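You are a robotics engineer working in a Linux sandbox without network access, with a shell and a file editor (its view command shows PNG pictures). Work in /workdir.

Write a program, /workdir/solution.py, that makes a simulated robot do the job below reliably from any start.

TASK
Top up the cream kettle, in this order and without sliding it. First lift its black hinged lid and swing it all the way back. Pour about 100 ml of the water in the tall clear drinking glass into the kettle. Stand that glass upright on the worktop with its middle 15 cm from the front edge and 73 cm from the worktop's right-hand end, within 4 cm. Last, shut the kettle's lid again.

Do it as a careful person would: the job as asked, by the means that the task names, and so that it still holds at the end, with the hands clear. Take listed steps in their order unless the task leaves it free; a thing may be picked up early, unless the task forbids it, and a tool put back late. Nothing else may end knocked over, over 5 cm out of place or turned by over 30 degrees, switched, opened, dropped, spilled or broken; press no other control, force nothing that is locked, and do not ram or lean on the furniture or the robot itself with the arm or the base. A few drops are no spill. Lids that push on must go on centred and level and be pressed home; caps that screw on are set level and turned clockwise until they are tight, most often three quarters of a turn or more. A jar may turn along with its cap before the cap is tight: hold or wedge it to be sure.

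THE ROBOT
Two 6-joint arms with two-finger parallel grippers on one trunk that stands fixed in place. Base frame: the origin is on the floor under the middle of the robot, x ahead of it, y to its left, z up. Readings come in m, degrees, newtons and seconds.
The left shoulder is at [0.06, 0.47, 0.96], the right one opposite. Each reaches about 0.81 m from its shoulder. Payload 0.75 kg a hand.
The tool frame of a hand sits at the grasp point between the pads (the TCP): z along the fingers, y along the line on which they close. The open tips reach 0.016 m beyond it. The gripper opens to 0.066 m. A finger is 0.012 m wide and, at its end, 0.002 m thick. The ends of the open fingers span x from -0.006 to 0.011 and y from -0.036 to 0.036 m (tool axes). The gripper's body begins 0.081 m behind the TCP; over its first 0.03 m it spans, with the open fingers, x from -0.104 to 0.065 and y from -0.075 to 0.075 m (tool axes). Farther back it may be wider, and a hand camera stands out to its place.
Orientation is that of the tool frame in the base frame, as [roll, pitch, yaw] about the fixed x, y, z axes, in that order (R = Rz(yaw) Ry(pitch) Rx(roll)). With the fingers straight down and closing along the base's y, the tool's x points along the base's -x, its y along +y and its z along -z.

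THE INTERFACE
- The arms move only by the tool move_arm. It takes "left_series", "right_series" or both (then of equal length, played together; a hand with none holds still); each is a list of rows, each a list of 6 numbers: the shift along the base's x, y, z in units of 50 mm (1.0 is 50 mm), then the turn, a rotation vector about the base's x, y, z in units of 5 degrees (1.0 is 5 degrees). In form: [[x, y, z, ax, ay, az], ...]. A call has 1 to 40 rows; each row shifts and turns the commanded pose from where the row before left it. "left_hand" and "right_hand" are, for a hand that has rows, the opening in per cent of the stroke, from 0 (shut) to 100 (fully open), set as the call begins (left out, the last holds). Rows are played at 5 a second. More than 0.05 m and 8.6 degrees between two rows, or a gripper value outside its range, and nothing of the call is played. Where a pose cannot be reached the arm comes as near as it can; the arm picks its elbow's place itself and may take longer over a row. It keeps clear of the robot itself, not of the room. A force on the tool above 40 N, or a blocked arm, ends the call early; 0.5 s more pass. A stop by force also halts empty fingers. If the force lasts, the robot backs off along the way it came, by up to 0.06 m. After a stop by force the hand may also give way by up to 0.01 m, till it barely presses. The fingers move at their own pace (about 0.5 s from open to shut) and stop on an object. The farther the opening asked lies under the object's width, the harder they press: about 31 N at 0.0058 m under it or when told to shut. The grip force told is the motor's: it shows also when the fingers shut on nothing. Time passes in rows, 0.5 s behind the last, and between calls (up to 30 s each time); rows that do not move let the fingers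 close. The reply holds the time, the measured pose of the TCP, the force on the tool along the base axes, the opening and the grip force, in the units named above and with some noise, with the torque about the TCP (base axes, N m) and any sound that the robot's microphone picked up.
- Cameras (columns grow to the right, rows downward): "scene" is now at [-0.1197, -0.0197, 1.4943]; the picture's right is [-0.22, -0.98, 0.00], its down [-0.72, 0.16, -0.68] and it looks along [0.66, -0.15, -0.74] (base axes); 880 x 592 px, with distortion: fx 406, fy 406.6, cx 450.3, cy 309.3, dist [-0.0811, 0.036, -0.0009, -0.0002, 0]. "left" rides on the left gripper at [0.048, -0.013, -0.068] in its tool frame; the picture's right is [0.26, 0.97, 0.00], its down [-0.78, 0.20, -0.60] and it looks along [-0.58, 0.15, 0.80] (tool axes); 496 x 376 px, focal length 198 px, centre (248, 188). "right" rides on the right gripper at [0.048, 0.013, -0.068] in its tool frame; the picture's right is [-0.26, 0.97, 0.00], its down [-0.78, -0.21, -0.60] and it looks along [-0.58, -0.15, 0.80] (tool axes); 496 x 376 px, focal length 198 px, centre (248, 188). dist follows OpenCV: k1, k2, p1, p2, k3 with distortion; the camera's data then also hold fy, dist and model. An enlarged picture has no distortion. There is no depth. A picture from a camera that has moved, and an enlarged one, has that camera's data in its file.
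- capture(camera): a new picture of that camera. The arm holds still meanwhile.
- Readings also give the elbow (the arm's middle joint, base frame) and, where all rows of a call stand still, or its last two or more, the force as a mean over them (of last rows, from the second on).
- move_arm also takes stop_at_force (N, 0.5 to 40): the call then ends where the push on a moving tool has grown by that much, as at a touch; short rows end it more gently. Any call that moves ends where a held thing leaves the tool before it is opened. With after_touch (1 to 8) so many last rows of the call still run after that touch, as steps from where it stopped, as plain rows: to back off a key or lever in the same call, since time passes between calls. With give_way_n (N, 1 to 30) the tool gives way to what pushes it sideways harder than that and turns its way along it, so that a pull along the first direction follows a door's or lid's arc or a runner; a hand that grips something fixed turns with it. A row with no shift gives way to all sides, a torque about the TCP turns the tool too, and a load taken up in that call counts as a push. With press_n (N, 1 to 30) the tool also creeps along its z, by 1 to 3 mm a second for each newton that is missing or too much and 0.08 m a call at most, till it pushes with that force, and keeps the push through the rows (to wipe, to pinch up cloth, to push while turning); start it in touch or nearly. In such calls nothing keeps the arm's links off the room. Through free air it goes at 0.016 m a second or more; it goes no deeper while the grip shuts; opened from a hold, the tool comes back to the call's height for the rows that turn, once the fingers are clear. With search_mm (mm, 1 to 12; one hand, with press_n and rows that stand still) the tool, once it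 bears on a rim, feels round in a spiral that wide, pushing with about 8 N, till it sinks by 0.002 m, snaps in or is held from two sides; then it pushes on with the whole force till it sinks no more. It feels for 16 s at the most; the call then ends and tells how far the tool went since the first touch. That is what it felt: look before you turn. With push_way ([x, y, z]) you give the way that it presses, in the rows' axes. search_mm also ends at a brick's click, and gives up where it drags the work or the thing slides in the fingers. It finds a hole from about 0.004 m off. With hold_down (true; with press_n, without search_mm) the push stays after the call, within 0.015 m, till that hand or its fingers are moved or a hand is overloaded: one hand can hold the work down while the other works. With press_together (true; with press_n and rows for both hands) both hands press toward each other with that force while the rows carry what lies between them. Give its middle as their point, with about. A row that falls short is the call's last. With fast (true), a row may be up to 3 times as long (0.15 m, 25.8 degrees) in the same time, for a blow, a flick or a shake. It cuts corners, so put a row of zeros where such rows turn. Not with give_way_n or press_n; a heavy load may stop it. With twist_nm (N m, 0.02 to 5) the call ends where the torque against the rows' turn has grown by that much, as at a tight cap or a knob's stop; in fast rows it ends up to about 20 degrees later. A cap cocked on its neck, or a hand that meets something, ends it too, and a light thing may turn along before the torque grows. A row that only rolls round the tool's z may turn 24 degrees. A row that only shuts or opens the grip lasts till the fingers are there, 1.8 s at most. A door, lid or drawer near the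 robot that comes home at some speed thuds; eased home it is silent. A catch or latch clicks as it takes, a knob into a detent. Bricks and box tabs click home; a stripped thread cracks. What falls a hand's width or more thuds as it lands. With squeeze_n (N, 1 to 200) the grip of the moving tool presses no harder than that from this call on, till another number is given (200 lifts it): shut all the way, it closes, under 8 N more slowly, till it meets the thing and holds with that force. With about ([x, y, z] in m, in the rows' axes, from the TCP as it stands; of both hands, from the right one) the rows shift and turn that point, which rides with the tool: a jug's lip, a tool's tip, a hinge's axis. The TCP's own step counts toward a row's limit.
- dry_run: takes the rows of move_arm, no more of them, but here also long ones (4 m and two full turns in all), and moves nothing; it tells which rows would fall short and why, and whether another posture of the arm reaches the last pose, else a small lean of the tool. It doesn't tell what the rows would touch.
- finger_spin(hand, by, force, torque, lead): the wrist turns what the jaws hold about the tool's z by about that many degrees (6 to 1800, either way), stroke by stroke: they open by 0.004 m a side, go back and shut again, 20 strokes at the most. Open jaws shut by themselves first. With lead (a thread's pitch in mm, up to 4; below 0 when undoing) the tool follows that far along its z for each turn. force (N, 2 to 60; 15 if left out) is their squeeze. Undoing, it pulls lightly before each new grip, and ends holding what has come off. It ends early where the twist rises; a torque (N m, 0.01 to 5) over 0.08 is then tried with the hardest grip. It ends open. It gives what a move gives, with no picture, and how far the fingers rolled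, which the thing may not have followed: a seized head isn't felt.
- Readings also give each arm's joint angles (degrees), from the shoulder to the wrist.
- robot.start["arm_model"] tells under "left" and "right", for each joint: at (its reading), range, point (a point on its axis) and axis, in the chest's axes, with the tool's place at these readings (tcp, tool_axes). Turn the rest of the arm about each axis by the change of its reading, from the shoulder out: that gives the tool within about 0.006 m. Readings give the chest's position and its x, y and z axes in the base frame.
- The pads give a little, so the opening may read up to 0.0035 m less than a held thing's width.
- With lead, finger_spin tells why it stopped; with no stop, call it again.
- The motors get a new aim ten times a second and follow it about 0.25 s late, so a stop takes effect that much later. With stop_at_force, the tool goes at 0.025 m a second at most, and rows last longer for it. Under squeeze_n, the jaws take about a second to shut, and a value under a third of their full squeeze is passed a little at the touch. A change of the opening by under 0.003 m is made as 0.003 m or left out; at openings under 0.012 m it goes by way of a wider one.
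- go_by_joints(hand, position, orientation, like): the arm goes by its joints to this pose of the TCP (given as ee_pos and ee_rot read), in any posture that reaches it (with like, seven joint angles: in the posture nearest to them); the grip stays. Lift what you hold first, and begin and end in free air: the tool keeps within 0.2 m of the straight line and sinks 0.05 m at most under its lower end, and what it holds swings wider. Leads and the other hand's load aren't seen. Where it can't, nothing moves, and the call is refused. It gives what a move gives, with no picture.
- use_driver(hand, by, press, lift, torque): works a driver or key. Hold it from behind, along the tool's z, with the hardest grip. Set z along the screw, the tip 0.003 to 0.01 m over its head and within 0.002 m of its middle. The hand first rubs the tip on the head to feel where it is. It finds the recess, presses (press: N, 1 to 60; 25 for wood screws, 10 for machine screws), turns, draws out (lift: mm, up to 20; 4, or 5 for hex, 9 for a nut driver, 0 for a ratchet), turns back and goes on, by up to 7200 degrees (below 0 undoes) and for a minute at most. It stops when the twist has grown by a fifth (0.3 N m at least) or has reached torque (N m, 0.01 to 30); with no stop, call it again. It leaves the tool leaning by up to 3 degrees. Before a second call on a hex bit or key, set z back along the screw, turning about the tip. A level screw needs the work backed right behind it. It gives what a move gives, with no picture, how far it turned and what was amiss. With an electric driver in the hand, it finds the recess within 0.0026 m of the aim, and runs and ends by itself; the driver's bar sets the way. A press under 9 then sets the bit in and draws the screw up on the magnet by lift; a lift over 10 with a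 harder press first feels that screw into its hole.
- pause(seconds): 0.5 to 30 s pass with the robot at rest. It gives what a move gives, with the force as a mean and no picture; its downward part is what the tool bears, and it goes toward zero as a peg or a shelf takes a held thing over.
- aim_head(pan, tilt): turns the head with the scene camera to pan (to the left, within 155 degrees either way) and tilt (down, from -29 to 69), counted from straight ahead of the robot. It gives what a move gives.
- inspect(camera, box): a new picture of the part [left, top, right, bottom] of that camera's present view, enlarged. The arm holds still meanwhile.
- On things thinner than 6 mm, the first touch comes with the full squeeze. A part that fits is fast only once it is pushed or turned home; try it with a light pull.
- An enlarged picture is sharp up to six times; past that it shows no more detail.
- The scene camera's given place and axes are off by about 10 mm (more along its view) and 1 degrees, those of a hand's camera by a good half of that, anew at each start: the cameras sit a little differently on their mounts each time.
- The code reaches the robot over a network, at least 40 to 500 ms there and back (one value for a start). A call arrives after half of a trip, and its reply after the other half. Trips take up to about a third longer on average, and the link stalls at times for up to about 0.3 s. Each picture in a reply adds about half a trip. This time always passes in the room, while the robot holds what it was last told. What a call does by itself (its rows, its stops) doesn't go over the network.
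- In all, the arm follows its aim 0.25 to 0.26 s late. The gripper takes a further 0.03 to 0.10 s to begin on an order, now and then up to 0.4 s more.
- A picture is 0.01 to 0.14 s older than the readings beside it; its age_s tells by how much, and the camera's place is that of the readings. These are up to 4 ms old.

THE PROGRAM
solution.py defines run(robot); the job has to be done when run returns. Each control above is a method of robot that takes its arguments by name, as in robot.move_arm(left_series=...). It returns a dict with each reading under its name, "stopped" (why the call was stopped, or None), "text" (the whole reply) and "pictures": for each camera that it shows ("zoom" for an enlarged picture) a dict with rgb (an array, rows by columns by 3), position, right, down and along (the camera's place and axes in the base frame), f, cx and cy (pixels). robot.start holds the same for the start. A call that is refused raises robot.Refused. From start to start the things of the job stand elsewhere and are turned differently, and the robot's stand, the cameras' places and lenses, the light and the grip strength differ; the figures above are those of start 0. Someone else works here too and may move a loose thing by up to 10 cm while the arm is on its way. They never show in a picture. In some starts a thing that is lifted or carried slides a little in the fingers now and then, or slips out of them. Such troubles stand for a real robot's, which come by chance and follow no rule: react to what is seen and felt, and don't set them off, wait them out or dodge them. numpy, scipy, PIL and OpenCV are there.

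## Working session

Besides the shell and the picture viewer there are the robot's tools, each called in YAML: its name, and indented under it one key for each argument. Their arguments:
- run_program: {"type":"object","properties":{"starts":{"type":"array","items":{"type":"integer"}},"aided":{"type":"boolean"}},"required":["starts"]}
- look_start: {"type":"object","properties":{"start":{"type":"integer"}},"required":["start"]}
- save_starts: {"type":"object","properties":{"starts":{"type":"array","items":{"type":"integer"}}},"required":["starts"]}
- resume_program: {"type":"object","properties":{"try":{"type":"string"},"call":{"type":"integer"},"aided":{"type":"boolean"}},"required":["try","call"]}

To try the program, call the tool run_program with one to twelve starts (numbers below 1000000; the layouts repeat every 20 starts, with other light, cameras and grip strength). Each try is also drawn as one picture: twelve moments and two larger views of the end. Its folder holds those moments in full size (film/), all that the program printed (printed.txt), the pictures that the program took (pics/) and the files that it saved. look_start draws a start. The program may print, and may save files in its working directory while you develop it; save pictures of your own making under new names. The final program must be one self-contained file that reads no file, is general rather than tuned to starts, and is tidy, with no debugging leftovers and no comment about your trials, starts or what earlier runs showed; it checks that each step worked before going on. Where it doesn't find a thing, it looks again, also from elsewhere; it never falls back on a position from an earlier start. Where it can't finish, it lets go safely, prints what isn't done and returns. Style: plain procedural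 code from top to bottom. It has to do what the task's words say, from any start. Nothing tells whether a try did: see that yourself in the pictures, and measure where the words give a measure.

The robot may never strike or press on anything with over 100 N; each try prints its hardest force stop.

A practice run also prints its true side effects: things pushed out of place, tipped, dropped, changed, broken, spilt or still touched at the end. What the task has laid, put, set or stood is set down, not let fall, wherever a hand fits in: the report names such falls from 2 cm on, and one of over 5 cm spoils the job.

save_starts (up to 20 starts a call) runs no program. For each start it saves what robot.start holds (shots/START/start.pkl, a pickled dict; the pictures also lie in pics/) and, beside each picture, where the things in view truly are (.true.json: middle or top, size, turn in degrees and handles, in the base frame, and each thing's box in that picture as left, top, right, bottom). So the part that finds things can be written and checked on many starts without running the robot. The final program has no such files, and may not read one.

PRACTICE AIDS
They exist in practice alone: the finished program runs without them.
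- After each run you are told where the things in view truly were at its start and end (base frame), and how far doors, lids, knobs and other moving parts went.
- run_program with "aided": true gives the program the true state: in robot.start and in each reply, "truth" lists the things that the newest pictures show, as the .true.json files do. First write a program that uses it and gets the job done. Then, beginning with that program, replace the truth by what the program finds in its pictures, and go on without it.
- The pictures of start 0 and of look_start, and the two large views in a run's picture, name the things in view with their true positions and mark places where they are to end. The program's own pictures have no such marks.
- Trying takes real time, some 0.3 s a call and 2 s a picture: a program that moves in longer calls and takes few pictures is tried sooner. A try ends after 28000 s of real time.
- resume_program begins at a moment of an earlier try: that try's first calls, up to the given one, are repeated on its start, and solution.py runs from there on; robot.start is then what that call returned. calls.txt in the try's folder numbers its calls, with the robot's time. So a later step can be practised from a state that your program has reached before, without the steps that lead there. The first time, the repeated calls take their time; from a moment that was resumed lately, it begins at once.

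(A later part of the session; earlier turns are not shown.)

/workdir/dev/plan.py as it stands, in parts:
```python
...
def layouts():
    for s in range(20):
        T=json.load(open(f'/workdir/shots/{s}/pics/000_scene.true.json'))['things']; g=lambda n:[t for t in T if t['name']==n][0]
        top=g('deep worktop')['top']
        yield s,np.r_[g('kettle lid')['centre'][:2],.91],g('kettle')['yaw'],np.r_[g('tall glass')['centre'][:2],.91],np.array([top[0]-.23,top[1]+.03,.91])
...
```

View /workdir/pics/z.png

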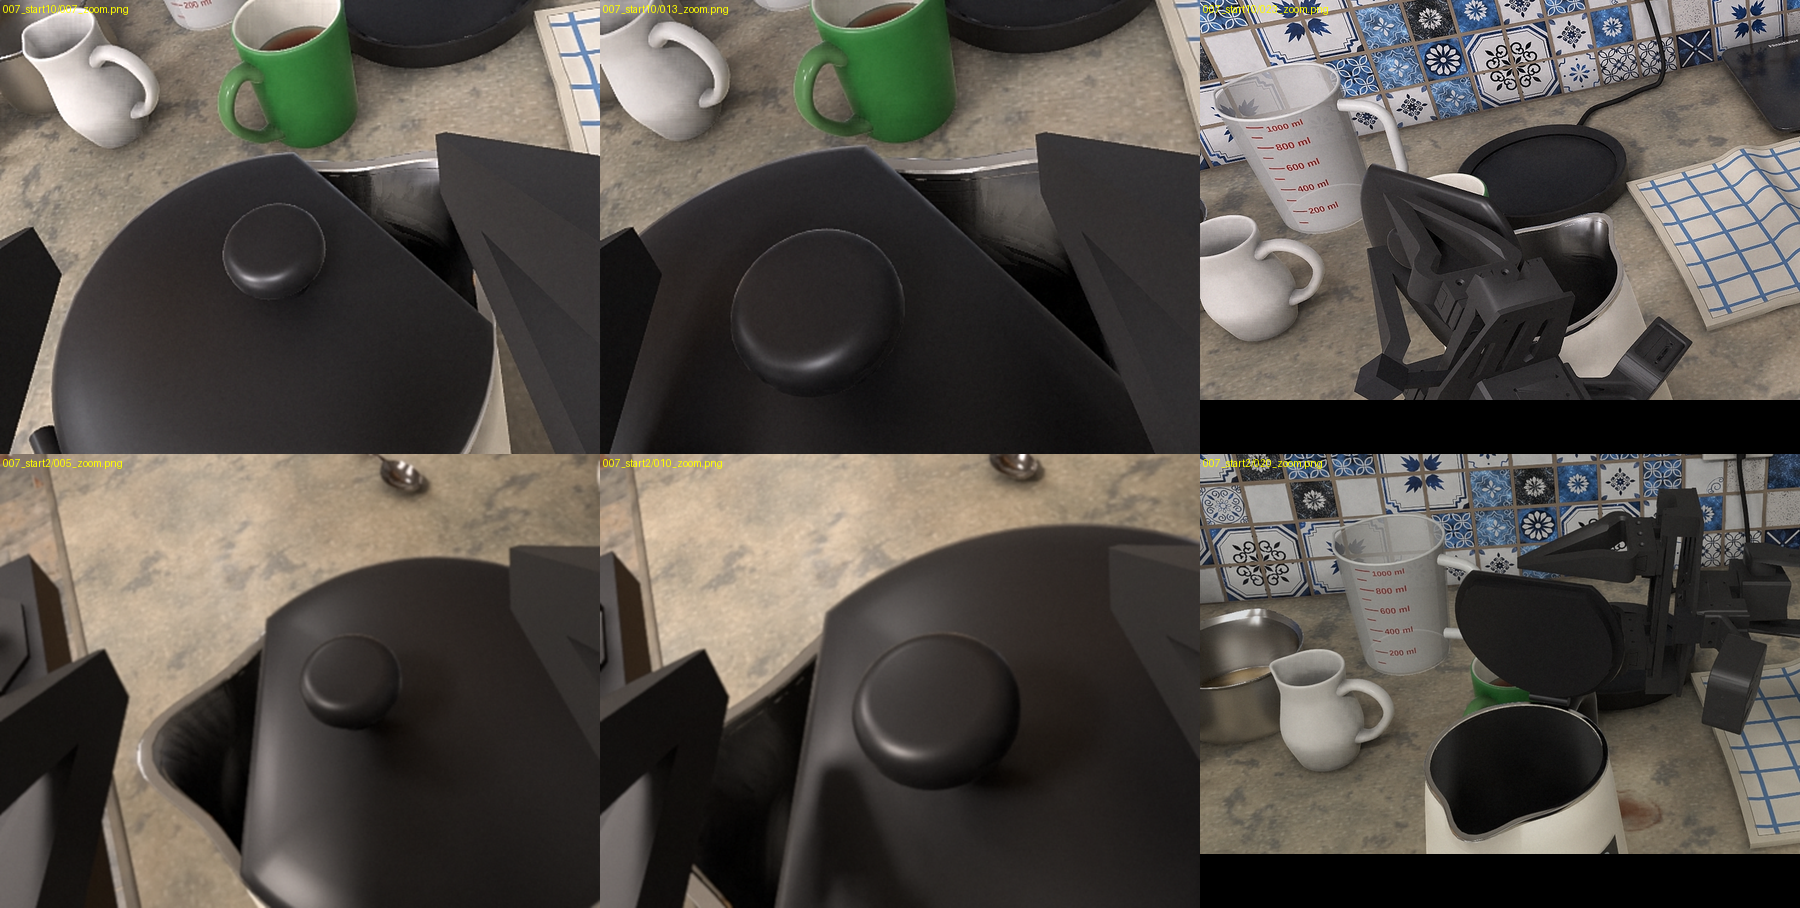

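```bash
cd /workdir && ls && ls dev runs && cat dev/base.py && cat geo.py
```

```text
dev
geo.py
pics
runs
shots
solution.py
start0
dev:
base.py
e1.py
e2.py
e3.py
f1.py
f2.py
k1.py
k2.py
k3.py
mk.sh
ov.py
plan.py
sheet.py
vis.py

runs:
002_start1
003_start1
004_start2
005_start0
005_start1
005_start3
005_start6
006_start1
007_start10
007_start2
import numpy as np, cv2
from scipy.spatial.transform import Rotation as Rot
UP=np.array([0,0,1.0])
SH={'left':np.array([0.06,0.47,0.96]),'right':np.array([0.06,-0.47,0.96])}
L1,L2,L3,BEND=0.3059,0.300,0.1998,np.radians(11.25)
LO=np.radians([-175,-104,2,-175,-105,-175]); HI=np.radians([175,70,178,175,126,175])
def rv(v): return Rot.from_rotvec(v).as_matrix()
def Rx(a): return rv([a,0,0])
def Ry(a): return rv([0,a,0])
def Rz(a): return rv([0,0,a])
def unit(v): v=np.asarray(v,float); return v/np.linalg.norm(v)
R0=np.diag([1.,1,1])
def fk(hand,q):
    m=-1 if hand=='left' else 1
    A=Rz(m*q[0]); e=SH[hand]+A@Ry(q[1]+BEND)@UP*L1
    B=A@Ry(q[1]+q[2]); w=e+B@UP*L2
    R=B@Rz(m*q[3])@Ry(q[4])@Rz(m*q[5])
    return w+R[:,2]*L3,R,e,w
def ik(hand,p,R):
    m=-1 if hand=='left' else 1
    w=p-R[:,2]*L3-SH[hand]; d=np.linalg.norm(w)
    if d>L1+L2-1e-4 or d<0.02: return []
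    q1=np.arctan2(w[1],w[0])
    a=np.arctan2(np.hypot(w[0],w[1]),w[2])-np.arccos((L1**2+d*d-L2**2)/(2*L1*d))
    b=np.pi-np.arccos((L1**2+L2**2-d*d)/(2*L1*L2))
    q2=a-BEND; q3=b+BEND
    W=(Rz(q1)@Ry(q2+q3)).T@R
    out=[]
    for s in(1,-1):
        q5=s*np.arccos(np.clip(W[2,2],-1,1)); q4=np.arctan2(s*W[1,2],s*W[0,2]); q6=np.arctan2(s*W[2,1],-s*W[2,0])
        out.append(np.array([m*q1,q2,q3,m*q4,q5,m*q6]))
    return out
def margin(q): return np.degrees(min((q-LO).min(),(HI-q).min()))
def toolR(az,pitch,roll=0):
    return Rz(np.radians(az))@Ry(np.radians(90+pitch))@Rz(np.radians(roll))
def pose(r,h): return np.array(r[h+'_ee_pos']),Rot.from_euler('xyz',r[h+'_ee_rot'],degrees=True).as_matrix()
def joints(r,h): return np.radians(np.delete(r[h+'_joint angles'],2))
def ang(A,B): return np.degrees(Rot.from_matrix(A@B.T).as_rotvec())
class Bot:
    def __init__(s,robot):
        s.r=robot; s.last=robot.start
        s.cmd={h:pose(robot.start,h) for h in SH}
    def rows(s,h,wps,v=0.03,w=5):
        p,R=s.cmd[h]; out=[]
        for p2,R2 in wps:
            d=p2-p; a=ang(R2,R); n=int(max(1,np.ceil(np.linalg.norm(d)/v),np.ceil(np.linalg.norm(a)/w)))
            out+=[list(np.r_[d/n/0.05,a/n/5])]*n; p,R=p2,R2
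        s.cmd[h]=(p,R); return out
    def move(s,h,wps,v=0.03,w=5,grip=None,**k):
        rows=s.rows(h,wps,v,w)
        for i in range(0,len(rows),40):
            a={h+'_series':[[float(x) for x in r] for r in rows[i:i+40]]}
            if grip is not None: a[h+'_hand']=grip
            s.last=s.r.move_arm(**a,**k)
            if s.last['stopped']: print('STOP',s.last['stopped']); break
        return s.last
    def jgo(s,h,p,R,like=None):
        k={}
        if like is not None: k['like']=[float(x) for x in np.insert(np.degrees(like),2,0)]
        s.last=s.r.go_by_joints(hand=h,position=[float(x) for x in p],orientation=[float(x) for x in Rot.from_matrix(R).as_euler('xyz',degrees=True)],**k)
        s.cmd[h]=(p,R)
        if s.last['stopped']: print('STOP',s.last['stopped'])
        return s.last
    def show(s,h,tag=''):
        p,R=pose(s.last,h); c,C=s.cmd[h]
        print(tag,'t',s.last['clock'],'p',p.round(4),'err mm',((p-c)*1000).round(1),'deg',ang(R,C).round(1),'q',np.degrees(joints(s.last,h)).round(0),'F',s.last[h+'_ft_force'],'w',s.last[h+'_gripper_width'],s.last[h+'_grasp_force'],[l for l in s.last['text'].split('\n') if 'sound' in l or 'heard' in l])
    def zoom(s,X,half,cam='scene'):
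        p=s.r.capture(camera=cam)['pictures'][cam] if cam!='scene' else s.scene
        d=np.array(X)-p['position']; z=d@p['along']; x=d@p['right']/z; y=d@p['down']/z
        r2=x*x+y*y; k=p.get('dist',np.zeros(5)); g=1+k[0]*r2+k[1]*r2*r2
        cx,cy=p['cx']+p['f']*x*g,p['cy']+p['f']*y*g; h=half*p['f']/z
        H,W=p['rgb'].shape[:2]
        return s.r.inspect(camera=cam,box=[int(max(0,cx-h)),int(max(0,cy-h)),int(min(W,cx+h)),int(min(H,cy+h))])
def truth(r,name):
    for t in r['truth']:
        if t['name']==name: return t
import numpy as np, cv2, pickle, json
def rays(p,uv):
    uv=np.asarray(uv,float).reshape(-1,2)
    K=np.array([[p['f'],0,p['cx']],[0,p.get('fy',p['f']),p['cy']],[0,0,1]])
    d=np.asarray(p.get('dist',np.zeros(5)),float)
    n=cv2.undistortPoints(uv.reshape(-1,1,2),K,d).reshape(-1,2)
    return n[:,:1]*np.array(p['right'])+n[:,1:]*np.array(p['down'])+np.array(p['along'])
def onplane(p,uv,z):
    r=rays(p,uv); o=np.array(p['position'])
    return o+r*((z-o[2])/r[:,2])[:,None]
from PIL import Image
def load(path):
    p=json.load(open(path+'.json'))
    for k in ('position','right','down','along','dist'):
        if k in p: p[k]=np.array(p[k],float)
    p['rgb']=np.array(Image.open(path+'.png').convert('RGB'))
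    return p
def proj(p,X):
    d=np.asarray(X,float)-p['position']; z=d@p['along']; x=d@p['right']/z; y=d@p['down']/z
    if 'dist' in p:
        k=p['dist']; r2=x*x+y*y; s=1+k[0]*r2+k[1]*r2*r2+k[4]*r2**3
        x,y=x*s+2*k[2]*x*y+k[3]*(r2+2*x*x), y*s+k[2]*(r2+2*y*y)+2*k[3]*x*y
    return np.stack([p['cx']+p['f']*x,p['cy']+p.get('fy',p['f'])*y],-1)
def circ(c,r,n=90):
    a=np.linspace(0,2*np.pi,n); return np.array(c)+r*np.stack([np.cos(a),np.sin(a),0*a],1)
def draw(im,uv,col=(255,0,0),s=1):
    cv2.polylines(im,[np.round(((uv+0.5)*s-0.5)*16).astype(np.int32)],False,col,1,cv2.LINE_AA,4)
```

```bash
cd /workdir && cat dev/vis.py && cat dev/plan.py && cat dev/e3.py && cat dev/mk.sh dev/sheet.py
```

```text
import sys; sys.path[:0]=['/workdir','/workdir/dev']
from geo import *; from base import *
from scipy.optimize import least_squares
M={'r0': 0.0774, 'r1': 0.0634, 'rb': 0.0782, 'zb': 0.014, 'rb0': 0.0779, 'rt': 0.058, 'zt': 0.1935,'pt':.002, 'rl': 0.0565, 'zl': 0.1975,'pl':.003, 'cut': -0.038, 'tip': -0.0812, 'ztip': 0.1944, 'sy': 0.0121, 'hx': 0.1223, 'hx2': 0.127, 'hz': 0.1793, 'hz0': 0.1772, 'hz2': 0.0411, 'hr': 0.0111, 'kx': -0.016, 'kr': 0.012, 'kz': 0.222}
def arc(r,z,a,x0=0):
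    P=np.stack([x0+r*np.cos(a),r*np.sin(a),z+0*a],1); T=np.stack([-np.sin(a),np.cos(a),0*a],1); O=np.stack([np.cos(a),np.sin(a),0*a],1)
    return P,T,O
def handle_path(m):
    a=np.radians([0,30,60,90]); c=.022
    pts=[[.072,m['hz0']],[.088,(m['hz0']+m['hz'])/2]]
    pts+=[[m['hx']-c+c*np.sin(t),m['hz']-c+c*np.cos(t)] for t in a]
    pts+=[[m['hx']+(m['hx2']-m['hx'])*f,z] for f,z in zip(np.linspace(0,1,8)[1:-1],np.linspace(m['hz']-c,m['hz2']+.03,8)[1:-1])]
    pts+=[[m['hx2']-.03+.03*np.cos(t),m['hz2']+.03-.03*np.sin(t)] for t in a]
    P=np.array([[x,0,z] for x,z in pts]); return P,np.gradient(P,axis=0)
def hidden(P,C):
    s=np.linspace(0.01,0.2,20)[None,:,None]; d=C-P; Q=P[:,None]+s*(d/np.linalg.norm(d,axis=1)[:,None])[:,None]
    return ((np.hypot(Q[...,0],Q[...,1])<.083-.1*Q[...,2])&(Q[...,2]<.204)).any(1)
def kettle(C,m=M):
    out=[]; ac=np.arctan2(C[1],C[0]); D=np.hypot(C[0],C[1]); up=np.array([0,0,1.])
    z=np.linspace(.04,.165,14); sl=(m['r1']-m['r0'])/.125; r=m['r0']+sl*(z-.04)
    for s in(1,-1):
        a=ac+s*np.arccos(np.clip((r-sl*(z-C[2]))/D,-1,1)); P,_,O=arc(r,z,a)
        out.append((P,O*sl+up,-O,(r-sl*(z-C[2]))/D<.9,0))
    a=ac+np.radians(np.linspace(-60,60,21)); ok=np.full(len(a),(C[2]-.01)/(D-.07)<1.6)
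    P,T,O=arc(m['rb'],m['zb'],a); out.append((P,T,0*O+up,ok,1))
    P,T,O=arc(m['rb0'],0,a); out.append((P,T,O,ok,2))
    a=np.radians(np.linspace(-128,128,49))
    for R,z,rho,g in((m['rt'],m['zt'],m['pt'],3),(m['rl'],m['zl'],m['pl'],4)):
        P,T,O=arc(R,z,a); N=np.cross(T,C-P); N/=np.linalg.norm(N,axis=1)[:,None]; facing=-N[:,2]
        out.append((P+rho*N,T,N,facing>.3 if g==3 else facing<.05,g))
    for s in(1,-1):
        f=np.linspace(.1,.9,7)[:,None]; A=np.array([-.048,s*(.02+m['sy']),m['zt']]); B=np.array([m['tip'],s*.004,m['ztip']])
        P=A+(B-A)*f; T=0*P+(B-A); O=0*P+unit(np.cross(B-A,up))*s
        out.append((P,T,O,((C-P)*O).sum(1)>.3*D,5))
    H,T=handle_path(m); O=np.cross(T,C-H); O/=np.linalg.norm(O,axis=1)[:,None]
    for s in(1,-1):
        P=H+s*O*m['hr']; out.append((P,T,s*O,~hidden(P,C),6))
    return [np.concatenate([np.broadcast_to(o[i],(len(o[0]),)) if i==4 else o[i] for o in out]) for i in range(5)]
def place(x):
    return np.array(x[:3]),rv([x[4],x[5],0])@Rz(x[3])
def outline(p,x,model,**k):
    c,R=place(x); P,T,N,ok,g=model((p['position']-c)@R,**k)
    W=c+P@R.T; u=proj(p,W); t=proj(p,W+1e-3*T@R.T/np.linalg.norm(T,axis=1)[:,None])-u
    n=np.stack([-t[:,1],t[:,0]],1); n/=np.linalg.norm(n,axis=1)[:,None]+1e-12
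    n*=np.sign(((proj(p,W+1e-3*N@R.T)-u)*n).sum(1))[:,None]
    return u,n,ok,g
def logim(p): return np.log(p['rgb'].astype(np.float32).mean(2)+20)
def sample(I,uv):
    sh=uv.shape[:-1]; uv=uv.reshape(-1,sh[-1],2).astype(np.float32)
    return cv2.remap(I,uv,None,cv2.INTER_LINEAR,borderMode=cv2.BORDER_CONSTANT,borderValue=np.nan).reshape(sh)
def measure(I,u,n,reach):
    step=max(.5,reach/16); s=np.arange(-18,19)*step
    J=cv2.GaussianBlur(I,(0,0),max(.8,step))
    v=sample(J,u[:,None]+n[:,None]*s[None,:,None]); g=np.nan_to_num(v[:,4:]-v[:,:-4]); s=s[2:-2]
    k=np.argmax(g*np.exp(-.5*(s/(.8*s[-1]))**2),1); k=np.clip(k,1,len(s)-2); i=np.arange(len(u))
    a,b,c=g[i,k-1],g[i,k],g[i,k+1]
    return s[k]+step*np.clip(.5*(a-c)/np.minimum(a-2*b+c,-1e-6),-1,1),b
def fit(p,x0,sig,model,reaches=(.016,.012,.008,.005,.003,.002),mask=None,x=None,**k):
    I=logim(p); x0=np.array(x0,float); x=x0.copy() if x is None else np.array(x,float); sig=np.array(sig,float)
    for reach in reaches:
        c,R=place(x); px=p["f"]/np.median((c+model((p["position"]-c)@R,**k)[0]@R.T-p["position"])@p["along"])
        u,n,ok,g=outline(p,x,model,**k); off,st=measure(I,u,n,reach*px)
        if mask is not None: ok=ok&(sample(mask,u[None])[0]<.5)
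        w=np.clip(st/.25,0,1)*ok*(st>.05); tgt=u+n*off[:,None]; sc=max(reach/4*px,.6)
        for it in range(3):
            f=lambda y:((outline(p,y,model,**k)[0]-tgt)*n).sum(1)
            r=f(x); Jm=np.stack([(f(x+1e-4*e)-r)/1e-4 for e in np.eye(len(x))],1)
            W=w/(1+(r/sc)**2)**2/sc**2/4
            x=x-np.linalg.solve(Jm.T@(Jm*W[:,None])+np.diag(1/sig**2),Jm.T@(W*r)+(x-x0)/sig**2)
    r=f(x); good=(np.abs(r)<max(.001*px,1))&(w>.3)
    return x,dict(tgt=tgt,n=n,w=w,ok=ok,g=g,r=r/px,px=px,share=good.sum()/max(1,ok.sum()))
def show(p,x,model,info=None,**k):
    im=np.clip(255*(p['rgb']/255)**0.6,0,255).astype(np.uint8); u,n,ok,g=outline(p,x,model,**k)
    for a in u[ok]: cv2.circle(im,tuple(np.round(a*16).astype(int)),24,(255,0,0),-1,cv2.LINE_AA,4)
    if info:
        for a,w in zip(info['tgt'],info['w']):
            if w>.3: cv2.circle(im,tuple(np.round(a*16).astype(int)),16,(0,255,0),-1,cv2.LINE_AA,4)
    return im
def tile(ims,cols,w):
    ims=[cv2.resize(i,(w,int(i.shape[0]*w/i.shape[1])),interpolation=cv2.INTER_AREA) for i in ims]; h=max(i.shape[0] for i in ims)
    W=np.zeros((h*((len(ims)+cols-1)//cols),w*cols,3),np.uint8)
    for k,i in enumerate(ims): W[(k//cols)*h:(k//cols)*h+i.shape[0],(k%cols)*w:(k%cols+1)*w]=i
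    Image.fromarray(W).save('/workdir/pics/z.png')
def ktruth(T):
    lid=[t for t in T if t['name']=='kettle lid'][0]; k=[t for t in T if t['name']=='kettle'][0]
    return np.r_[lid['centre'][:2],.91,np.radians(k['yaw']),0,0]
FM={'xt': 0.0093, 'yt': 0.0347, 'xb': -0.0006, 'yb': 0.0333, 'x1': 0.0234, 'y1': 0.061, 'x2': -0.0231, 'y2': 0.0393, 'ye': 0.0335}
def mount(h):
    s=1 if h=='right' else -1
    r=unit([-0.2588*s,0.9659,0]); a=unit([-0.5760,-0.1543*s,0.8027]); a=unit(a-r*(a@r))
    return np.array([0.0475,0.0131*s,-0.0678]),np.stack([r,np.cross(a,r),a],1)
def fingers(C,m=FM,o=0):
    out=[]
    for s in(1,-1):
        for A,B,N,n,hi in(([m['xt'],m['yt'],.016],[m['x1'],m['y1'],-.05],[1,0,0],16,.4),([m['xb'],m['yb'],.016],[m['x2'],m['y2'],-.05],[-1,-1,0],16,.7),([m['xt'],m['ye'],.016],[m['xb'],m['yb'],.016],[0,-1,1],6,.8)):
            A,B,N=[np.array(v)*[1,s,1] for v in(A,B,N)]; f=np.linspace(.04 if n>6 else .2,hi,n)[:,None]
            P=A+(B-A)*f; out.append((P-o,0*P+(B-A),0*P+N,np.ones(n,bool),np.zeros(n)))
    return [np.concatenate([o[i] for o in out]) for i in range(5)]
def intool(p,h):
    o,A=mount(h); return {**p,'position':o,'right':A[:,0],'down':A[:,1],'along':A[:,2]}
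def grid(*axes):
    return np.stack(np.meshgrid(*axes,indexing='ij'),-1).reshape(-1,len(axes))
def search(p,x,model,shifts,width,mask=None,cap=.35,**k):
    c,R=place(x); P=model((p['position']-c)@R,**k)[0]; u,n,ok,g=outline(p,x,model,**k); W=(c+P@R.T)[ok]; n=n[ok]
    d=max(1.,width*p['f']/np.median((W-p['position'])@p['along'])); I=cv2.GaussianBlur(logim(p),(0,0),d/2)
    if mask is not None: I[mask>.5]=np.nan
    S=[]
    for part in np.array_split(shifts,len(shifts)//4000+1):
        u=proj(p,W+part[:,None]); S.append(np.clip(np.nan_to_num(sample(I,u+n*d)-sample(I,u-n*d)),-cap,cap).mean(1)/cap)
    return np.concatenate(S)

def calibrate(pics,h):
    p=intool(pics[0],h); p['rgb']=np.mean([q['rgb'] for q in pics],0); o,A=mount(h); x0=np.r_[o,0,0,0]
    G=grid(*[np.arange(-.024,.0241,.002)]*3); S=search(p,x0,fingers,G,.002,o=o,cap=.6)
    x,inf=fit(p,x0,[.005,.005,.005,.007,.007,.007],fingers,x=x0+np.r_[G[S.argmax()],0,0,0],o=o,reaches=(.004,.002,.001))
    c,R=place(x); cam=o+R.T@(o-c); A2=R.T@A
    t={**p,'position':cam,'right':A2[:,0],'down':A2[:,1],'along':A2[:,2]}
    return dict(o=cam,A=A2,share=inf['share'],h=h)
def recam(p,cal):
    o,A=mount(cal['h']); R=np.stack([p['right'],p['down'],p['along']],1)@A.T; P=p['position']-R@o; B=R@cal['A']
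    q={**p,'position':P+R@cal['o'],'right':B[:,0],'down':B[:,1],'along':B[:,2],'tcp':P,'R':R}
    mask=np.zeros(p['rgb'].shape[:2],np.float32)
    for s in(1,-1):
        pts=np.array([[.0115,.0347,.018],[-.002,.032,.018],[-.025,.037,-.05],[-.02,.09,-.05],[.03,.07,-.045],[.021,.048,-.02]])*[1,s,1]
        cv2.fillPoly(mask,[np.round(proj(q,P+pts@R.T)).astype(np.int32)],1)
    q['mask']=mask; return q
import sys; sys.path[:0]=['/workdir','/workdir/dev']
from geo import *; from base import *
def rots(axis,a):
    return Rot.from_rotvec(np.radians(np.asarray(a,float))[...,None].reshape(-1,1)*np.asarray(axis,float)).as_matrix().reshape(np.shape(a)+(3,3))
def bik(hand,p,R):
    """batch ik; p[...,3],R[...,3,3] -> q[2,...,6] (deg), elbow, wrist, slack"""
    m=-1 if hand=='left' else 1
    wr=p-R[...,2]*L3; w=wr-SH[hand]; d0=np.linalg.norm(w,axis=-1); d=np.clip(d0,.03,L1+L2-1e-4)
    q1=np.arctan2(w[...,1],w[...,0])
    a=np.arctan2(np.hypot(w[...,0],w[...,1]),w[...,2])-np.arccos(np.clip((L1**2+d*d-L2**2)/(2*L1*d),-1,1))
    b=np.pi-np.arccos((L1**2+L2**2-d*d)/(2*L1*L2))
    el=SH[hand]+L1*np.stack([np.sin(a)*np.cos(q1),np.sin(a)*np.sin(q1),np.cos(a)],-1)
    W=np.swapaxes(rots([0,0,1],np.degrees(q1))@rots([0,1,0],np.degrees(a+b)),-1,-2)@R
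    q=[np.stack([m*q1,a-BEND,b+BEND,m*np.arctan2(s*W[...,1,2],s*W[...,0,2]),s*np.arccos(np.clip(W[...,2,2],-1,1)),m*np.arctan2(s*W[...,2,1],-s*W[...,2,0])],-1) for s in(1,-1)]
    return np.degrees(q),el,wr,L1+L2-d0
def path_ease(hand,p,R):
    """p[N,T,3]; returns ease[2,N] (deg margin) """
    q,el,wr,slack=bik(hand,p,R)
    q=np.degrees(np.unwrap(np.radians(q),axis=-2))
    lim=np.minimum(q-np.degrees(LO),np.degrees(HI)-q).min(-1)
    e=np.minimum(np.minimum(lim,(np.abs(q[...,4])-10)*1.5),slack*1000).min(-1)
    return e,q,el,wr
def hand_balls(w):
    B=[]
    for s in(1,-1):
        for x,y,z,r in((-.001,.001,.013,.003),(.007,.001,.013,.003),(-.003,.003,0,.004),(.009,.003,0,.004),(-.006,.005,-.015,.005),(.012,.005,-.015,.005),(-.011,.008,-.03,.007),(.017,.008,-.03,.007),(-.016,.012,-.05,.011),(.024,.012,-.05,.011),(-.012,.012,-.07,.013),(.02,.012,-.07,.013)):
            B.append((x,s*(w/2+y),z,r))
    B+=[(x,y,-.096,.019) for x in(-.018,.018) for y in(-.06,-.03,0,.03,.06)]
    B+=[(-.087,0,-.116,.031),(-.05,0,-.125,.022),(.052,0,-.072,.022),(0,0,-.145,.04),(0,0,-.2,.045)]
    return np.array(B)
def seg(P,a,b):
    a=np.array(a,float); d=np.array(b)-a; t=np.clip((P-a)@d/(d@d),0,1)
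    return np.linalg.norm(P-a-t[...,None]*d,axis=-1)
def corner(a,b): return np.hypot(np.maximum(a,0),np.maximum(b,0))+np.minimum(np.maximum(a,b),0)
PIV=np.array([.0585,0,.199]); KNOB=np.array([-.016,0,.222])
def d_body(P):
    d=corner(np.hypot(P[...,0],P[...,1])-(.082-.112*P[...,2]),P[...,2]-.196)
    for a,b,r in(([-.05,0,.18],[-.074,0,.188],.011),([.06,0,.177],[.113,0,.179],.012),([.123,0,.168],[.127,0,.05],.013),([.04,-.07,.022],[.055,-.1,.022],.018)):
        d=np.minimum(d,seg(P,a,b)-r)
    return d
def d_lid(P,t,knob=True):
    t=np.radians(t); x,z=P[...,0]-PIV[0],P[...,2]-PIV[2]; y=P[...,1]
    u=x*np.cos(t)-z*np.sin(t)+PIV[0]; v=x*np.sin(t)+z*np.cos(t); rho=np.hypot(u,y)
    d=corner(np.maximum(rho-.059,-.038-u),np.maximum(-.003-v,v-.009+.006*np.minimum(rho/.059,1)**2))
    return np.minimum(d,np.sqrt((u-KNOB[0])**2+y*y+(v-.02)**2)-.012) if knob else d
def body_points(p,R,el,wr,w):
    B=hand_balls(w); P=p[...,None,:]+np.einsum('...ij,kj->...ki',R,B[:,:3])
    f=np.array([.2,.4,.6,.8])[:,None]; F=wr[...,None,:]*(1-f)+el[...,None,:]*f
    return np.concatenate([P,F],-2),np.r_[B[:,3],[.04]*4]
def layouts():
    for s in range(20):
        T=json.load(open(f'/workdir/shots/{s}/pics/000_scene.true.json'))['things']; g=lambda n:[t for t in T if t['name']==n][0]
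        top=g('deep worktop')['top']
        yield s,np.r_[g('kettle lid')['centre'][:2],.91],g('kettle')['yaw'],np.r_[g('tall glass')['centre'][:2],.91],np.array([top[0]-.23,top[1]+.03,.91])
def grid(*axes):
    return np.stack(np.meshgrid(*axes,indexing='ij'),-1).reshape(-1,len(axes))
def lid_options(h,c,yaw,follow=(1,),spin=(0,),bank=(0,),T=np.linspace(0,84,8),rolls=(180,)):
    d=c-SH[h]; nat=np.degrees(np.arctan2(d[1],d[0])); K=rots([0,0,1],yaw); ax=K[:,1]
    G=grid(nat+np.arange(-70,71,7.),np.arange(15,66,7.),np.array([r+b for r in rolls for b in bank]),follow,spin)
    R0=rots([0,0,1],G[:,0])@rots([0,1,0],90+G[:,1])@rots([0,0,1],G[:,2])
    R=rots(ax,G[:,3:4]*T)@rots([0,0,1],G[:,4:5]*T/84)@R0[:,None]
    p=np.broadcast_to(c+(PIV+rots([0,1,0],T)@(KNOB-PIV))@K.T,R.shape[:-1])
    e,q,el,wr=path_ease(h,p,R); ok=e.max(0)>0
    P,r=body_points(p[ok],R[ok],el[ok],wr[ok],.021); P=(P-c)@K
    cl=np.full(len(G),-1.); cl[ok]=np.minimum(d_body(P)-r-.004,d_lid(P,T[:,None],False)-r).min((1,2))
    return G,e.max(0),cl*1000
if __name__=='__main__':
    for s,c,yaw,g,goal in layouts():
        out=[]
        for kw in(dict(),dict(rolls=(0,)),dict(follow=(1,.75,.5,.25,0),bank=(-20,0,20))):
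            b=[]
            for h in SH:
                G,e,cl=lid_options(h,c,yaw,**kw); sc=np.minimum(e,20)+np.minimum(cl-3,0)*8-(1-G[:,3])*5; i=sc.argmax(); b.append((sc[i],h[0],G[i].round(1).tolist(),round(e[i]),round(cl[i])))
            out.append(max(b)[1:] if max(b)[0]>-5 else '---')
        print(s,c[:2],yaw,*out)
def best(h,p,R):
    s=ik(h,p,R)
    return max(s,key=margin) if s else None
def lidframe(C): 
    P,T,N,ok,g=kettle(C+[0,0,.2]); return P-[0,0,.2],T,N,ok,g
def settle(b,h,p,R,n=3,**k):
    for i in range(n):
        P,Q=pose(b.last,h)
        if i and np.linalg.norm(p-P)<.0012: break
        b.move(h,[(b.cmd[h][0]+(p-P)*(1 if i==0 else .9),R@Q.T@b.cmd[h][1])],v=.015,**k)
def run(robot):
    b=Bot(robot); b.scene=robot.start['pictures']['scene']
    np.set_printoptions(suppress=True,linewidth=200,precision=4)
    lid=truth(robot.start,'kettle lid'); k=truth(robot.start,'kettle'); x1=ktruth(robot.start['truth'])+[0,0,.2,0,0,0]
    kn=np.array(lid['handles'][0]); opts=[]
    import json; json.dump(robot.start['truth'],open('truth.json','w'))
    for h in SH:
        G,e,cl=lid_options(h,x1[:3]-[0,0,.2],k['yaw']); sc=np.minimum(e,25)+np.minimum(cl-4,0)*8-abs(G[:,1]-24)*.5; i=sc.argmax(); opts.append((sc[i],h,G[i]))
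    _,h,g=max(opts); print(h,g,_)
    R=toolR(*g[:3])
    p=kn-R[:,2]*0.08+[0,0,.06]
    b.jgo(h,p,R,best(h,p,R)); pic=robot.capture(camera=h)['pictures'][h]
    cal=calibrate([robot.start['pictures'][h],pic],h)
    def look(pic):
        p=recam(pic,cal); G=grid(*[np.arange(-.03,.0301,.003)]*3); S=search(p,x1,lidframe,G,.003,mask=p['mask'])
        x,inf=fit(p,x1,[.02,.02,.02,.06,.06,.06],lidframe,x=x1+np.r_[G[S.argmax()],0,0,0],mask=p['mask'],reaches=(.012,.008,.005,.003,.002))
        c,A=place(x); c0,A0=place(x1); dR=A@A0.T; true=c0+dR.T@(p['tcp']-c)
        print('fit',inf['share'],(p['tcp']-true)*1000,ang(dR,np.eye(3))); return p['tcp']-true,dR
    dp,dR=look(pic)
    settle(b,h,kn-R[:,2]*0.04+[0,0,.025]+dp,dR@R,2); dp,dR=look(robot.capture(camera=h)['pictures'][h]); robot.inspect(camera=h,box=[150,90,350,250])
    settle(b,h,kn+dp,dR@R); b.show(h,'at knob'); look(robot.capture(camera=h)['pictures'][h]); robot.inspect(camera=h,box=[150,90,350,250])
    b.move(h,[b.cmd[h]],grip=0,squeeze_n=5); b.show(h,'shut'); robot.capture(camera=h)
    pv=np.array(lid['pivot']); ax=unit(lid['axis']); off=b.cmd[h][0]-(kn+dp); oR=b.cmd[h][1]@R.T
    def at(t):
        A=rv(ax*np.radians(t)); return pv+A@(kn-pv)+dp+off,oR@A@R
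    def tr():
        r=b.zoom(kn+[0,0,.03],.12); print('   lid',truth(r,'kettle lid')['now'],truth(r,'kettle')['centre'],truth(r,'kettle')['yaw'])
    b.move(h,[at(t) for t in range(4,45,4)]); b.show(h,'44'); tr()
    b.move(h,[at(t) for t in range(48,85,4)]); b.show(h,'84'); tr()
    b.move(h,[b.cmd[h]]*3,grip=70); b.show(h,'open'); tr(); robot.pause(seconds=3); tr()
    b.move(h,[b.cmd[h]],grip=0,squeeze_n=5); b.show(h,'shut')
    b.move(h,[at(t) for t in range(80,55,-4)]); b.show(h,'56'); tr()
    b.move(h,[b.cmd[h]]*3,grip=100); b.show(h,'open'); tr(); robot.pause(seconds=3); tr()
#!/bin/bash
cd /workdir
(cat dev/base.py; grep -v '^import sys' geo.py; grep -v -e '^import sys' -e '^from geo' dev/vis.py; sed '/^if __name__/,$d' dev/plan.py | grep -v -e '^import sys' -e '^from geo' ; cat dev/$1.py) > solution.py
import sys,glob
from PIL import Image, ImageDraw
# usage: sheet.py cols width files...
cols=int(sys.argv[1]); w=int(sys.argv[2]); fs=sys.argv[3:]
ims=[Image.open(f).convert('RGB') for f in fs]
ims=[im.resize((w,int(im.height*w/im.width)),Image.LANCZOS) for im in ims]
h=max(im.height for im in ims)
W=Image.new('RGB',(cols*w,h*((len(ims)+cols-1)//cols)))
for i,im in enumerate(ims):
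    ImageDraw.Draw(im).text((3,3),'/'.join(fs[i].split('/')[-3::2]),fill=(255,255,0))
    W.paste(im,((i%cols)*w,(i//cols)*h))
W.save('/workdir/pics/z.png')
```

View /workdir/start0/pics/000_scene.png

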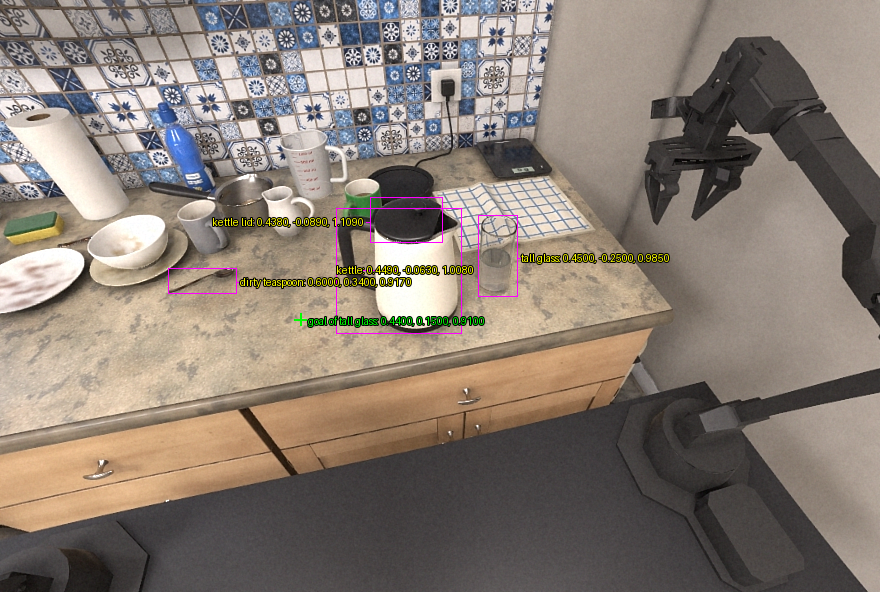

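```bash
cd /workdir && cat dev/e2.py && ls runs/005_start0 runs/005_start0/pics && cat shots/0/pics/000_scene.true.json | head -120 && python3 -c "
import sys; sys.path[:0]=['dev']
from plan import *
for s,c,yaw,g,goal in layouts(): print(s,c[:2],yaw,g[:2],goal[:2].round(2))
"
```

```text
def best(h,p,R):
    s=ik(h,p,R)
    return max(s,key=margin) if s else None
def run(robot):
    b=Bot(robot); b.scene=robot.start['pictures']['scene']
    np.set_printoptions(suppress=True,linewidth=200)
    lid=truth(robot.start,'kettle lid'); g=truth(robot.start,'tall glass'); k=truth(robot.start,'kettle')
    import json; json.dump(robot.start['truth'],open('truth.json','w'))
    b.zoom(np.array(lid['centre'])-[0,0,.09],0.16); b.zoom(lid['centre'],0.09); b.zoom(g['centre'],0.1)
    kn=np.array(lid['handles'][0]); opts=[]
    for h in SH:
        d=kn-SH[h]; nat=np.degrees(np.arctan2(d[1],d[0]))
        for da in range(-40,41,5):
            az=nat+da; R=toolR(az,25,180); q=best(h,kn,R)
            if q is None or margin(q)<10 or q[2]<np.radians(35): continue
            phi=abs((k['yaw']-az+180)%360-180)
            opts.append((abs(phi-110),h,az))
    _,h,az=min(opts); print(h,az,_)
    home=b.cmd[h]
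    R=toolR(az,25,180)
    p=kn-R[:,2]*0.08+[0,0,.06]
    b.jgo(h,p,R,best(h,p,R)); b.show(h); robot.capture(camera=h); b.zoom(kn,0.15)
    p=kn-R[:,2]*0.05+[0,0,.015]
    b.move(h,[(p,R)]); b.show(h); robot.capture(camera=h); robot.inspect(camera=h,box=[100,40,396,260]); b.zoom(kn,0.1)
    b.move(h,[(p-R[:,2]*0.08+[0,0,.06],R)])
    if h=='left': b.jgo(h,*home,np.radians([0,-19,91,0,109,0]))
    h='right'; c=np.array(g['centre']); c[2]=0.91+0.095
    d=c-SH[h]; az=np.degrees(np.arctan2(d[1],d[0]))+35
    R=toolR(az,20,180); a=toolR(az,0)[:,2]
    p=c-a*0.10+[0,0,.12]
    b.jgo(h,p,R,best(h,p,R)); b.show(h); robot.capture(camera=h)
    p=c-a*0.10+[0,0,.05]
    b.move(h,[(p,R)]); b.show(h); robot.capture(camera=h)
    p=c-a*0.065+[0,0,.005]
    b.move(h,[(p,R)]); b.show(h); robot.capture(camera=h); robot.inspect(camera=h,box=[100,0,396,220]); b.zoom(c,0.13)
runs/005_start0:
calls.txt
film
film.png
pics
printed.txt
solution.py
truth.json

runs/005_start0/pics:
000_left.json
000_left.png
000_right.json
000_right.png
000_scene.json
000_scene.png
001_zoom.json
001_zoom.png
002_zoom.json
002_zoom.png
003_zoom.json
003_zoom.png
005_left.json
005_left.png
006_zoom.json
006_zoom.png
008_left.json
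008_left.png
009_zoom.json
009_zoom.png
010_zoom.json
010_zoom.png
015_right.json
015_right.png
018_right.json
018_right.png
020_right.json
020_right.png
021_zoom.json
021_zoom.png
022_zoom.json
022_zoom.png
{"time_s": 0.0, "things": [{"name": "kettle lid", "centre": [0.438, -0.089, 1.109], "handles": [[0.432, -0.104, 1.132]], "moves": "turns", "axis": [-0.93, 0.38, 0.0], "pivot": [0.46, -0.035, 1.109], "now": -0.0, "shut_open": [0.0, 82.0], "box": [370, 197, 442, 242]}, {"name": "tall glass", "centre": [0.45, -0.25, 0.985], "size": [0.064, 0.062, 0.15], "yaw": -62.0, "tilt": 0, "foot_top_z": [0.91, 1.06], "box": [478, 215, 517, 296]}, {"name": "kettle", "centre": [0.449, -0.063, 1.008], "size": [0.219, 0.156, 0.196], "yaw": 68.0, "tilt": 0, "foot_top_z": [0.91, 1.106], "handles": [[0.484, 0.024, 1.023]], "box": [336, 208, 461, 333]}, {"name": "deep worktop", "top": [0.67, 0.12, 0.91], "size": [1.36, 0.7], "yaw": -90.0}, {"name": "dirty teaspoon", "centre": [0.6, 0.34, 0.917], "size": [0.14, 0.029, 0.014], "yaw": -78.0, "tilt": 0, "foot_top_z": [0.91, 0.924], "handles": [[0.596, 0.359, 0.917]], "box": [168, 268, 236, 293]}]}0 [ 0.438 -0.089] 68.0 [ 0.45 -0.25] [0.44 0.15]
1 [ 0.432 -0.031] -70.0 [ 0.346 -0.356] [0.39 0.15]
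2 [0.423 0.02 ] -24.0 [ 0.411 -0.327] [0.39 0.2 ]
3 [ 0.498 -0.052] -165.0 [ 0.461 -0.372] [0.49 0.15]
4 [ 0.361 -0.028] 27.0 [ 0.358 -0.194] [0.39 0.2 ]
5 [ 0.454 -0.046] -107.0 [ 0.421 -0.308] [0.44 0.15]
6 [ 0.473 -0.065] 21.0 [ 0.509 -0.27 ] [0.49 0.15]
7 [ 0.325 -0.091] 92.0 [ 0.369 -0.283] [0.39 0.15]
8 [ 0.407 -0.102] 20.0 [ 0.474 -0.349] [0.44 0.1 ]
9 [ 0.352 -0.121] 19.0 [ 0.337 -0.304] [0.39 0.15]
10 [ 0.39  -0.022] 133.0 [ 0.356 -0.307] [0.39 0.2 ]
11 [0.429 0.046] -104.0 [ 0.396 -0.256] [0.39 0.2 ]
12 [ 0.486 -0.086] 79.0 [ 0.527 -0.349] [0.49 0.15]
13 [0.451 0.044] -156.0 [ 0.413 -0.167] [0.39 0.2 ]
14 [ 0.47 -0.05] 96.0 [ 0.437 -0.324] [0.44 0.2 ]
15 [ 0.529 -0.014] 104.0 [ 0.431 -0.24 ] [0.49 0.2 ]
16 [ 0.538 -0.007] -142.0 [ 0.507 -0.236] [0.49 0.15]
17 [ 0.551 -0.072] 135.0 [ 0.479 -0.24 ] [0.49 0.15]
18 [ 0.368 -0.029] 68.0 [ 0.395 -0.234] [0.39 0.2 ]
19 [ 0.453 -0.033] -95.0 [ 0.463 -0.306] [0.49 0.15]
```

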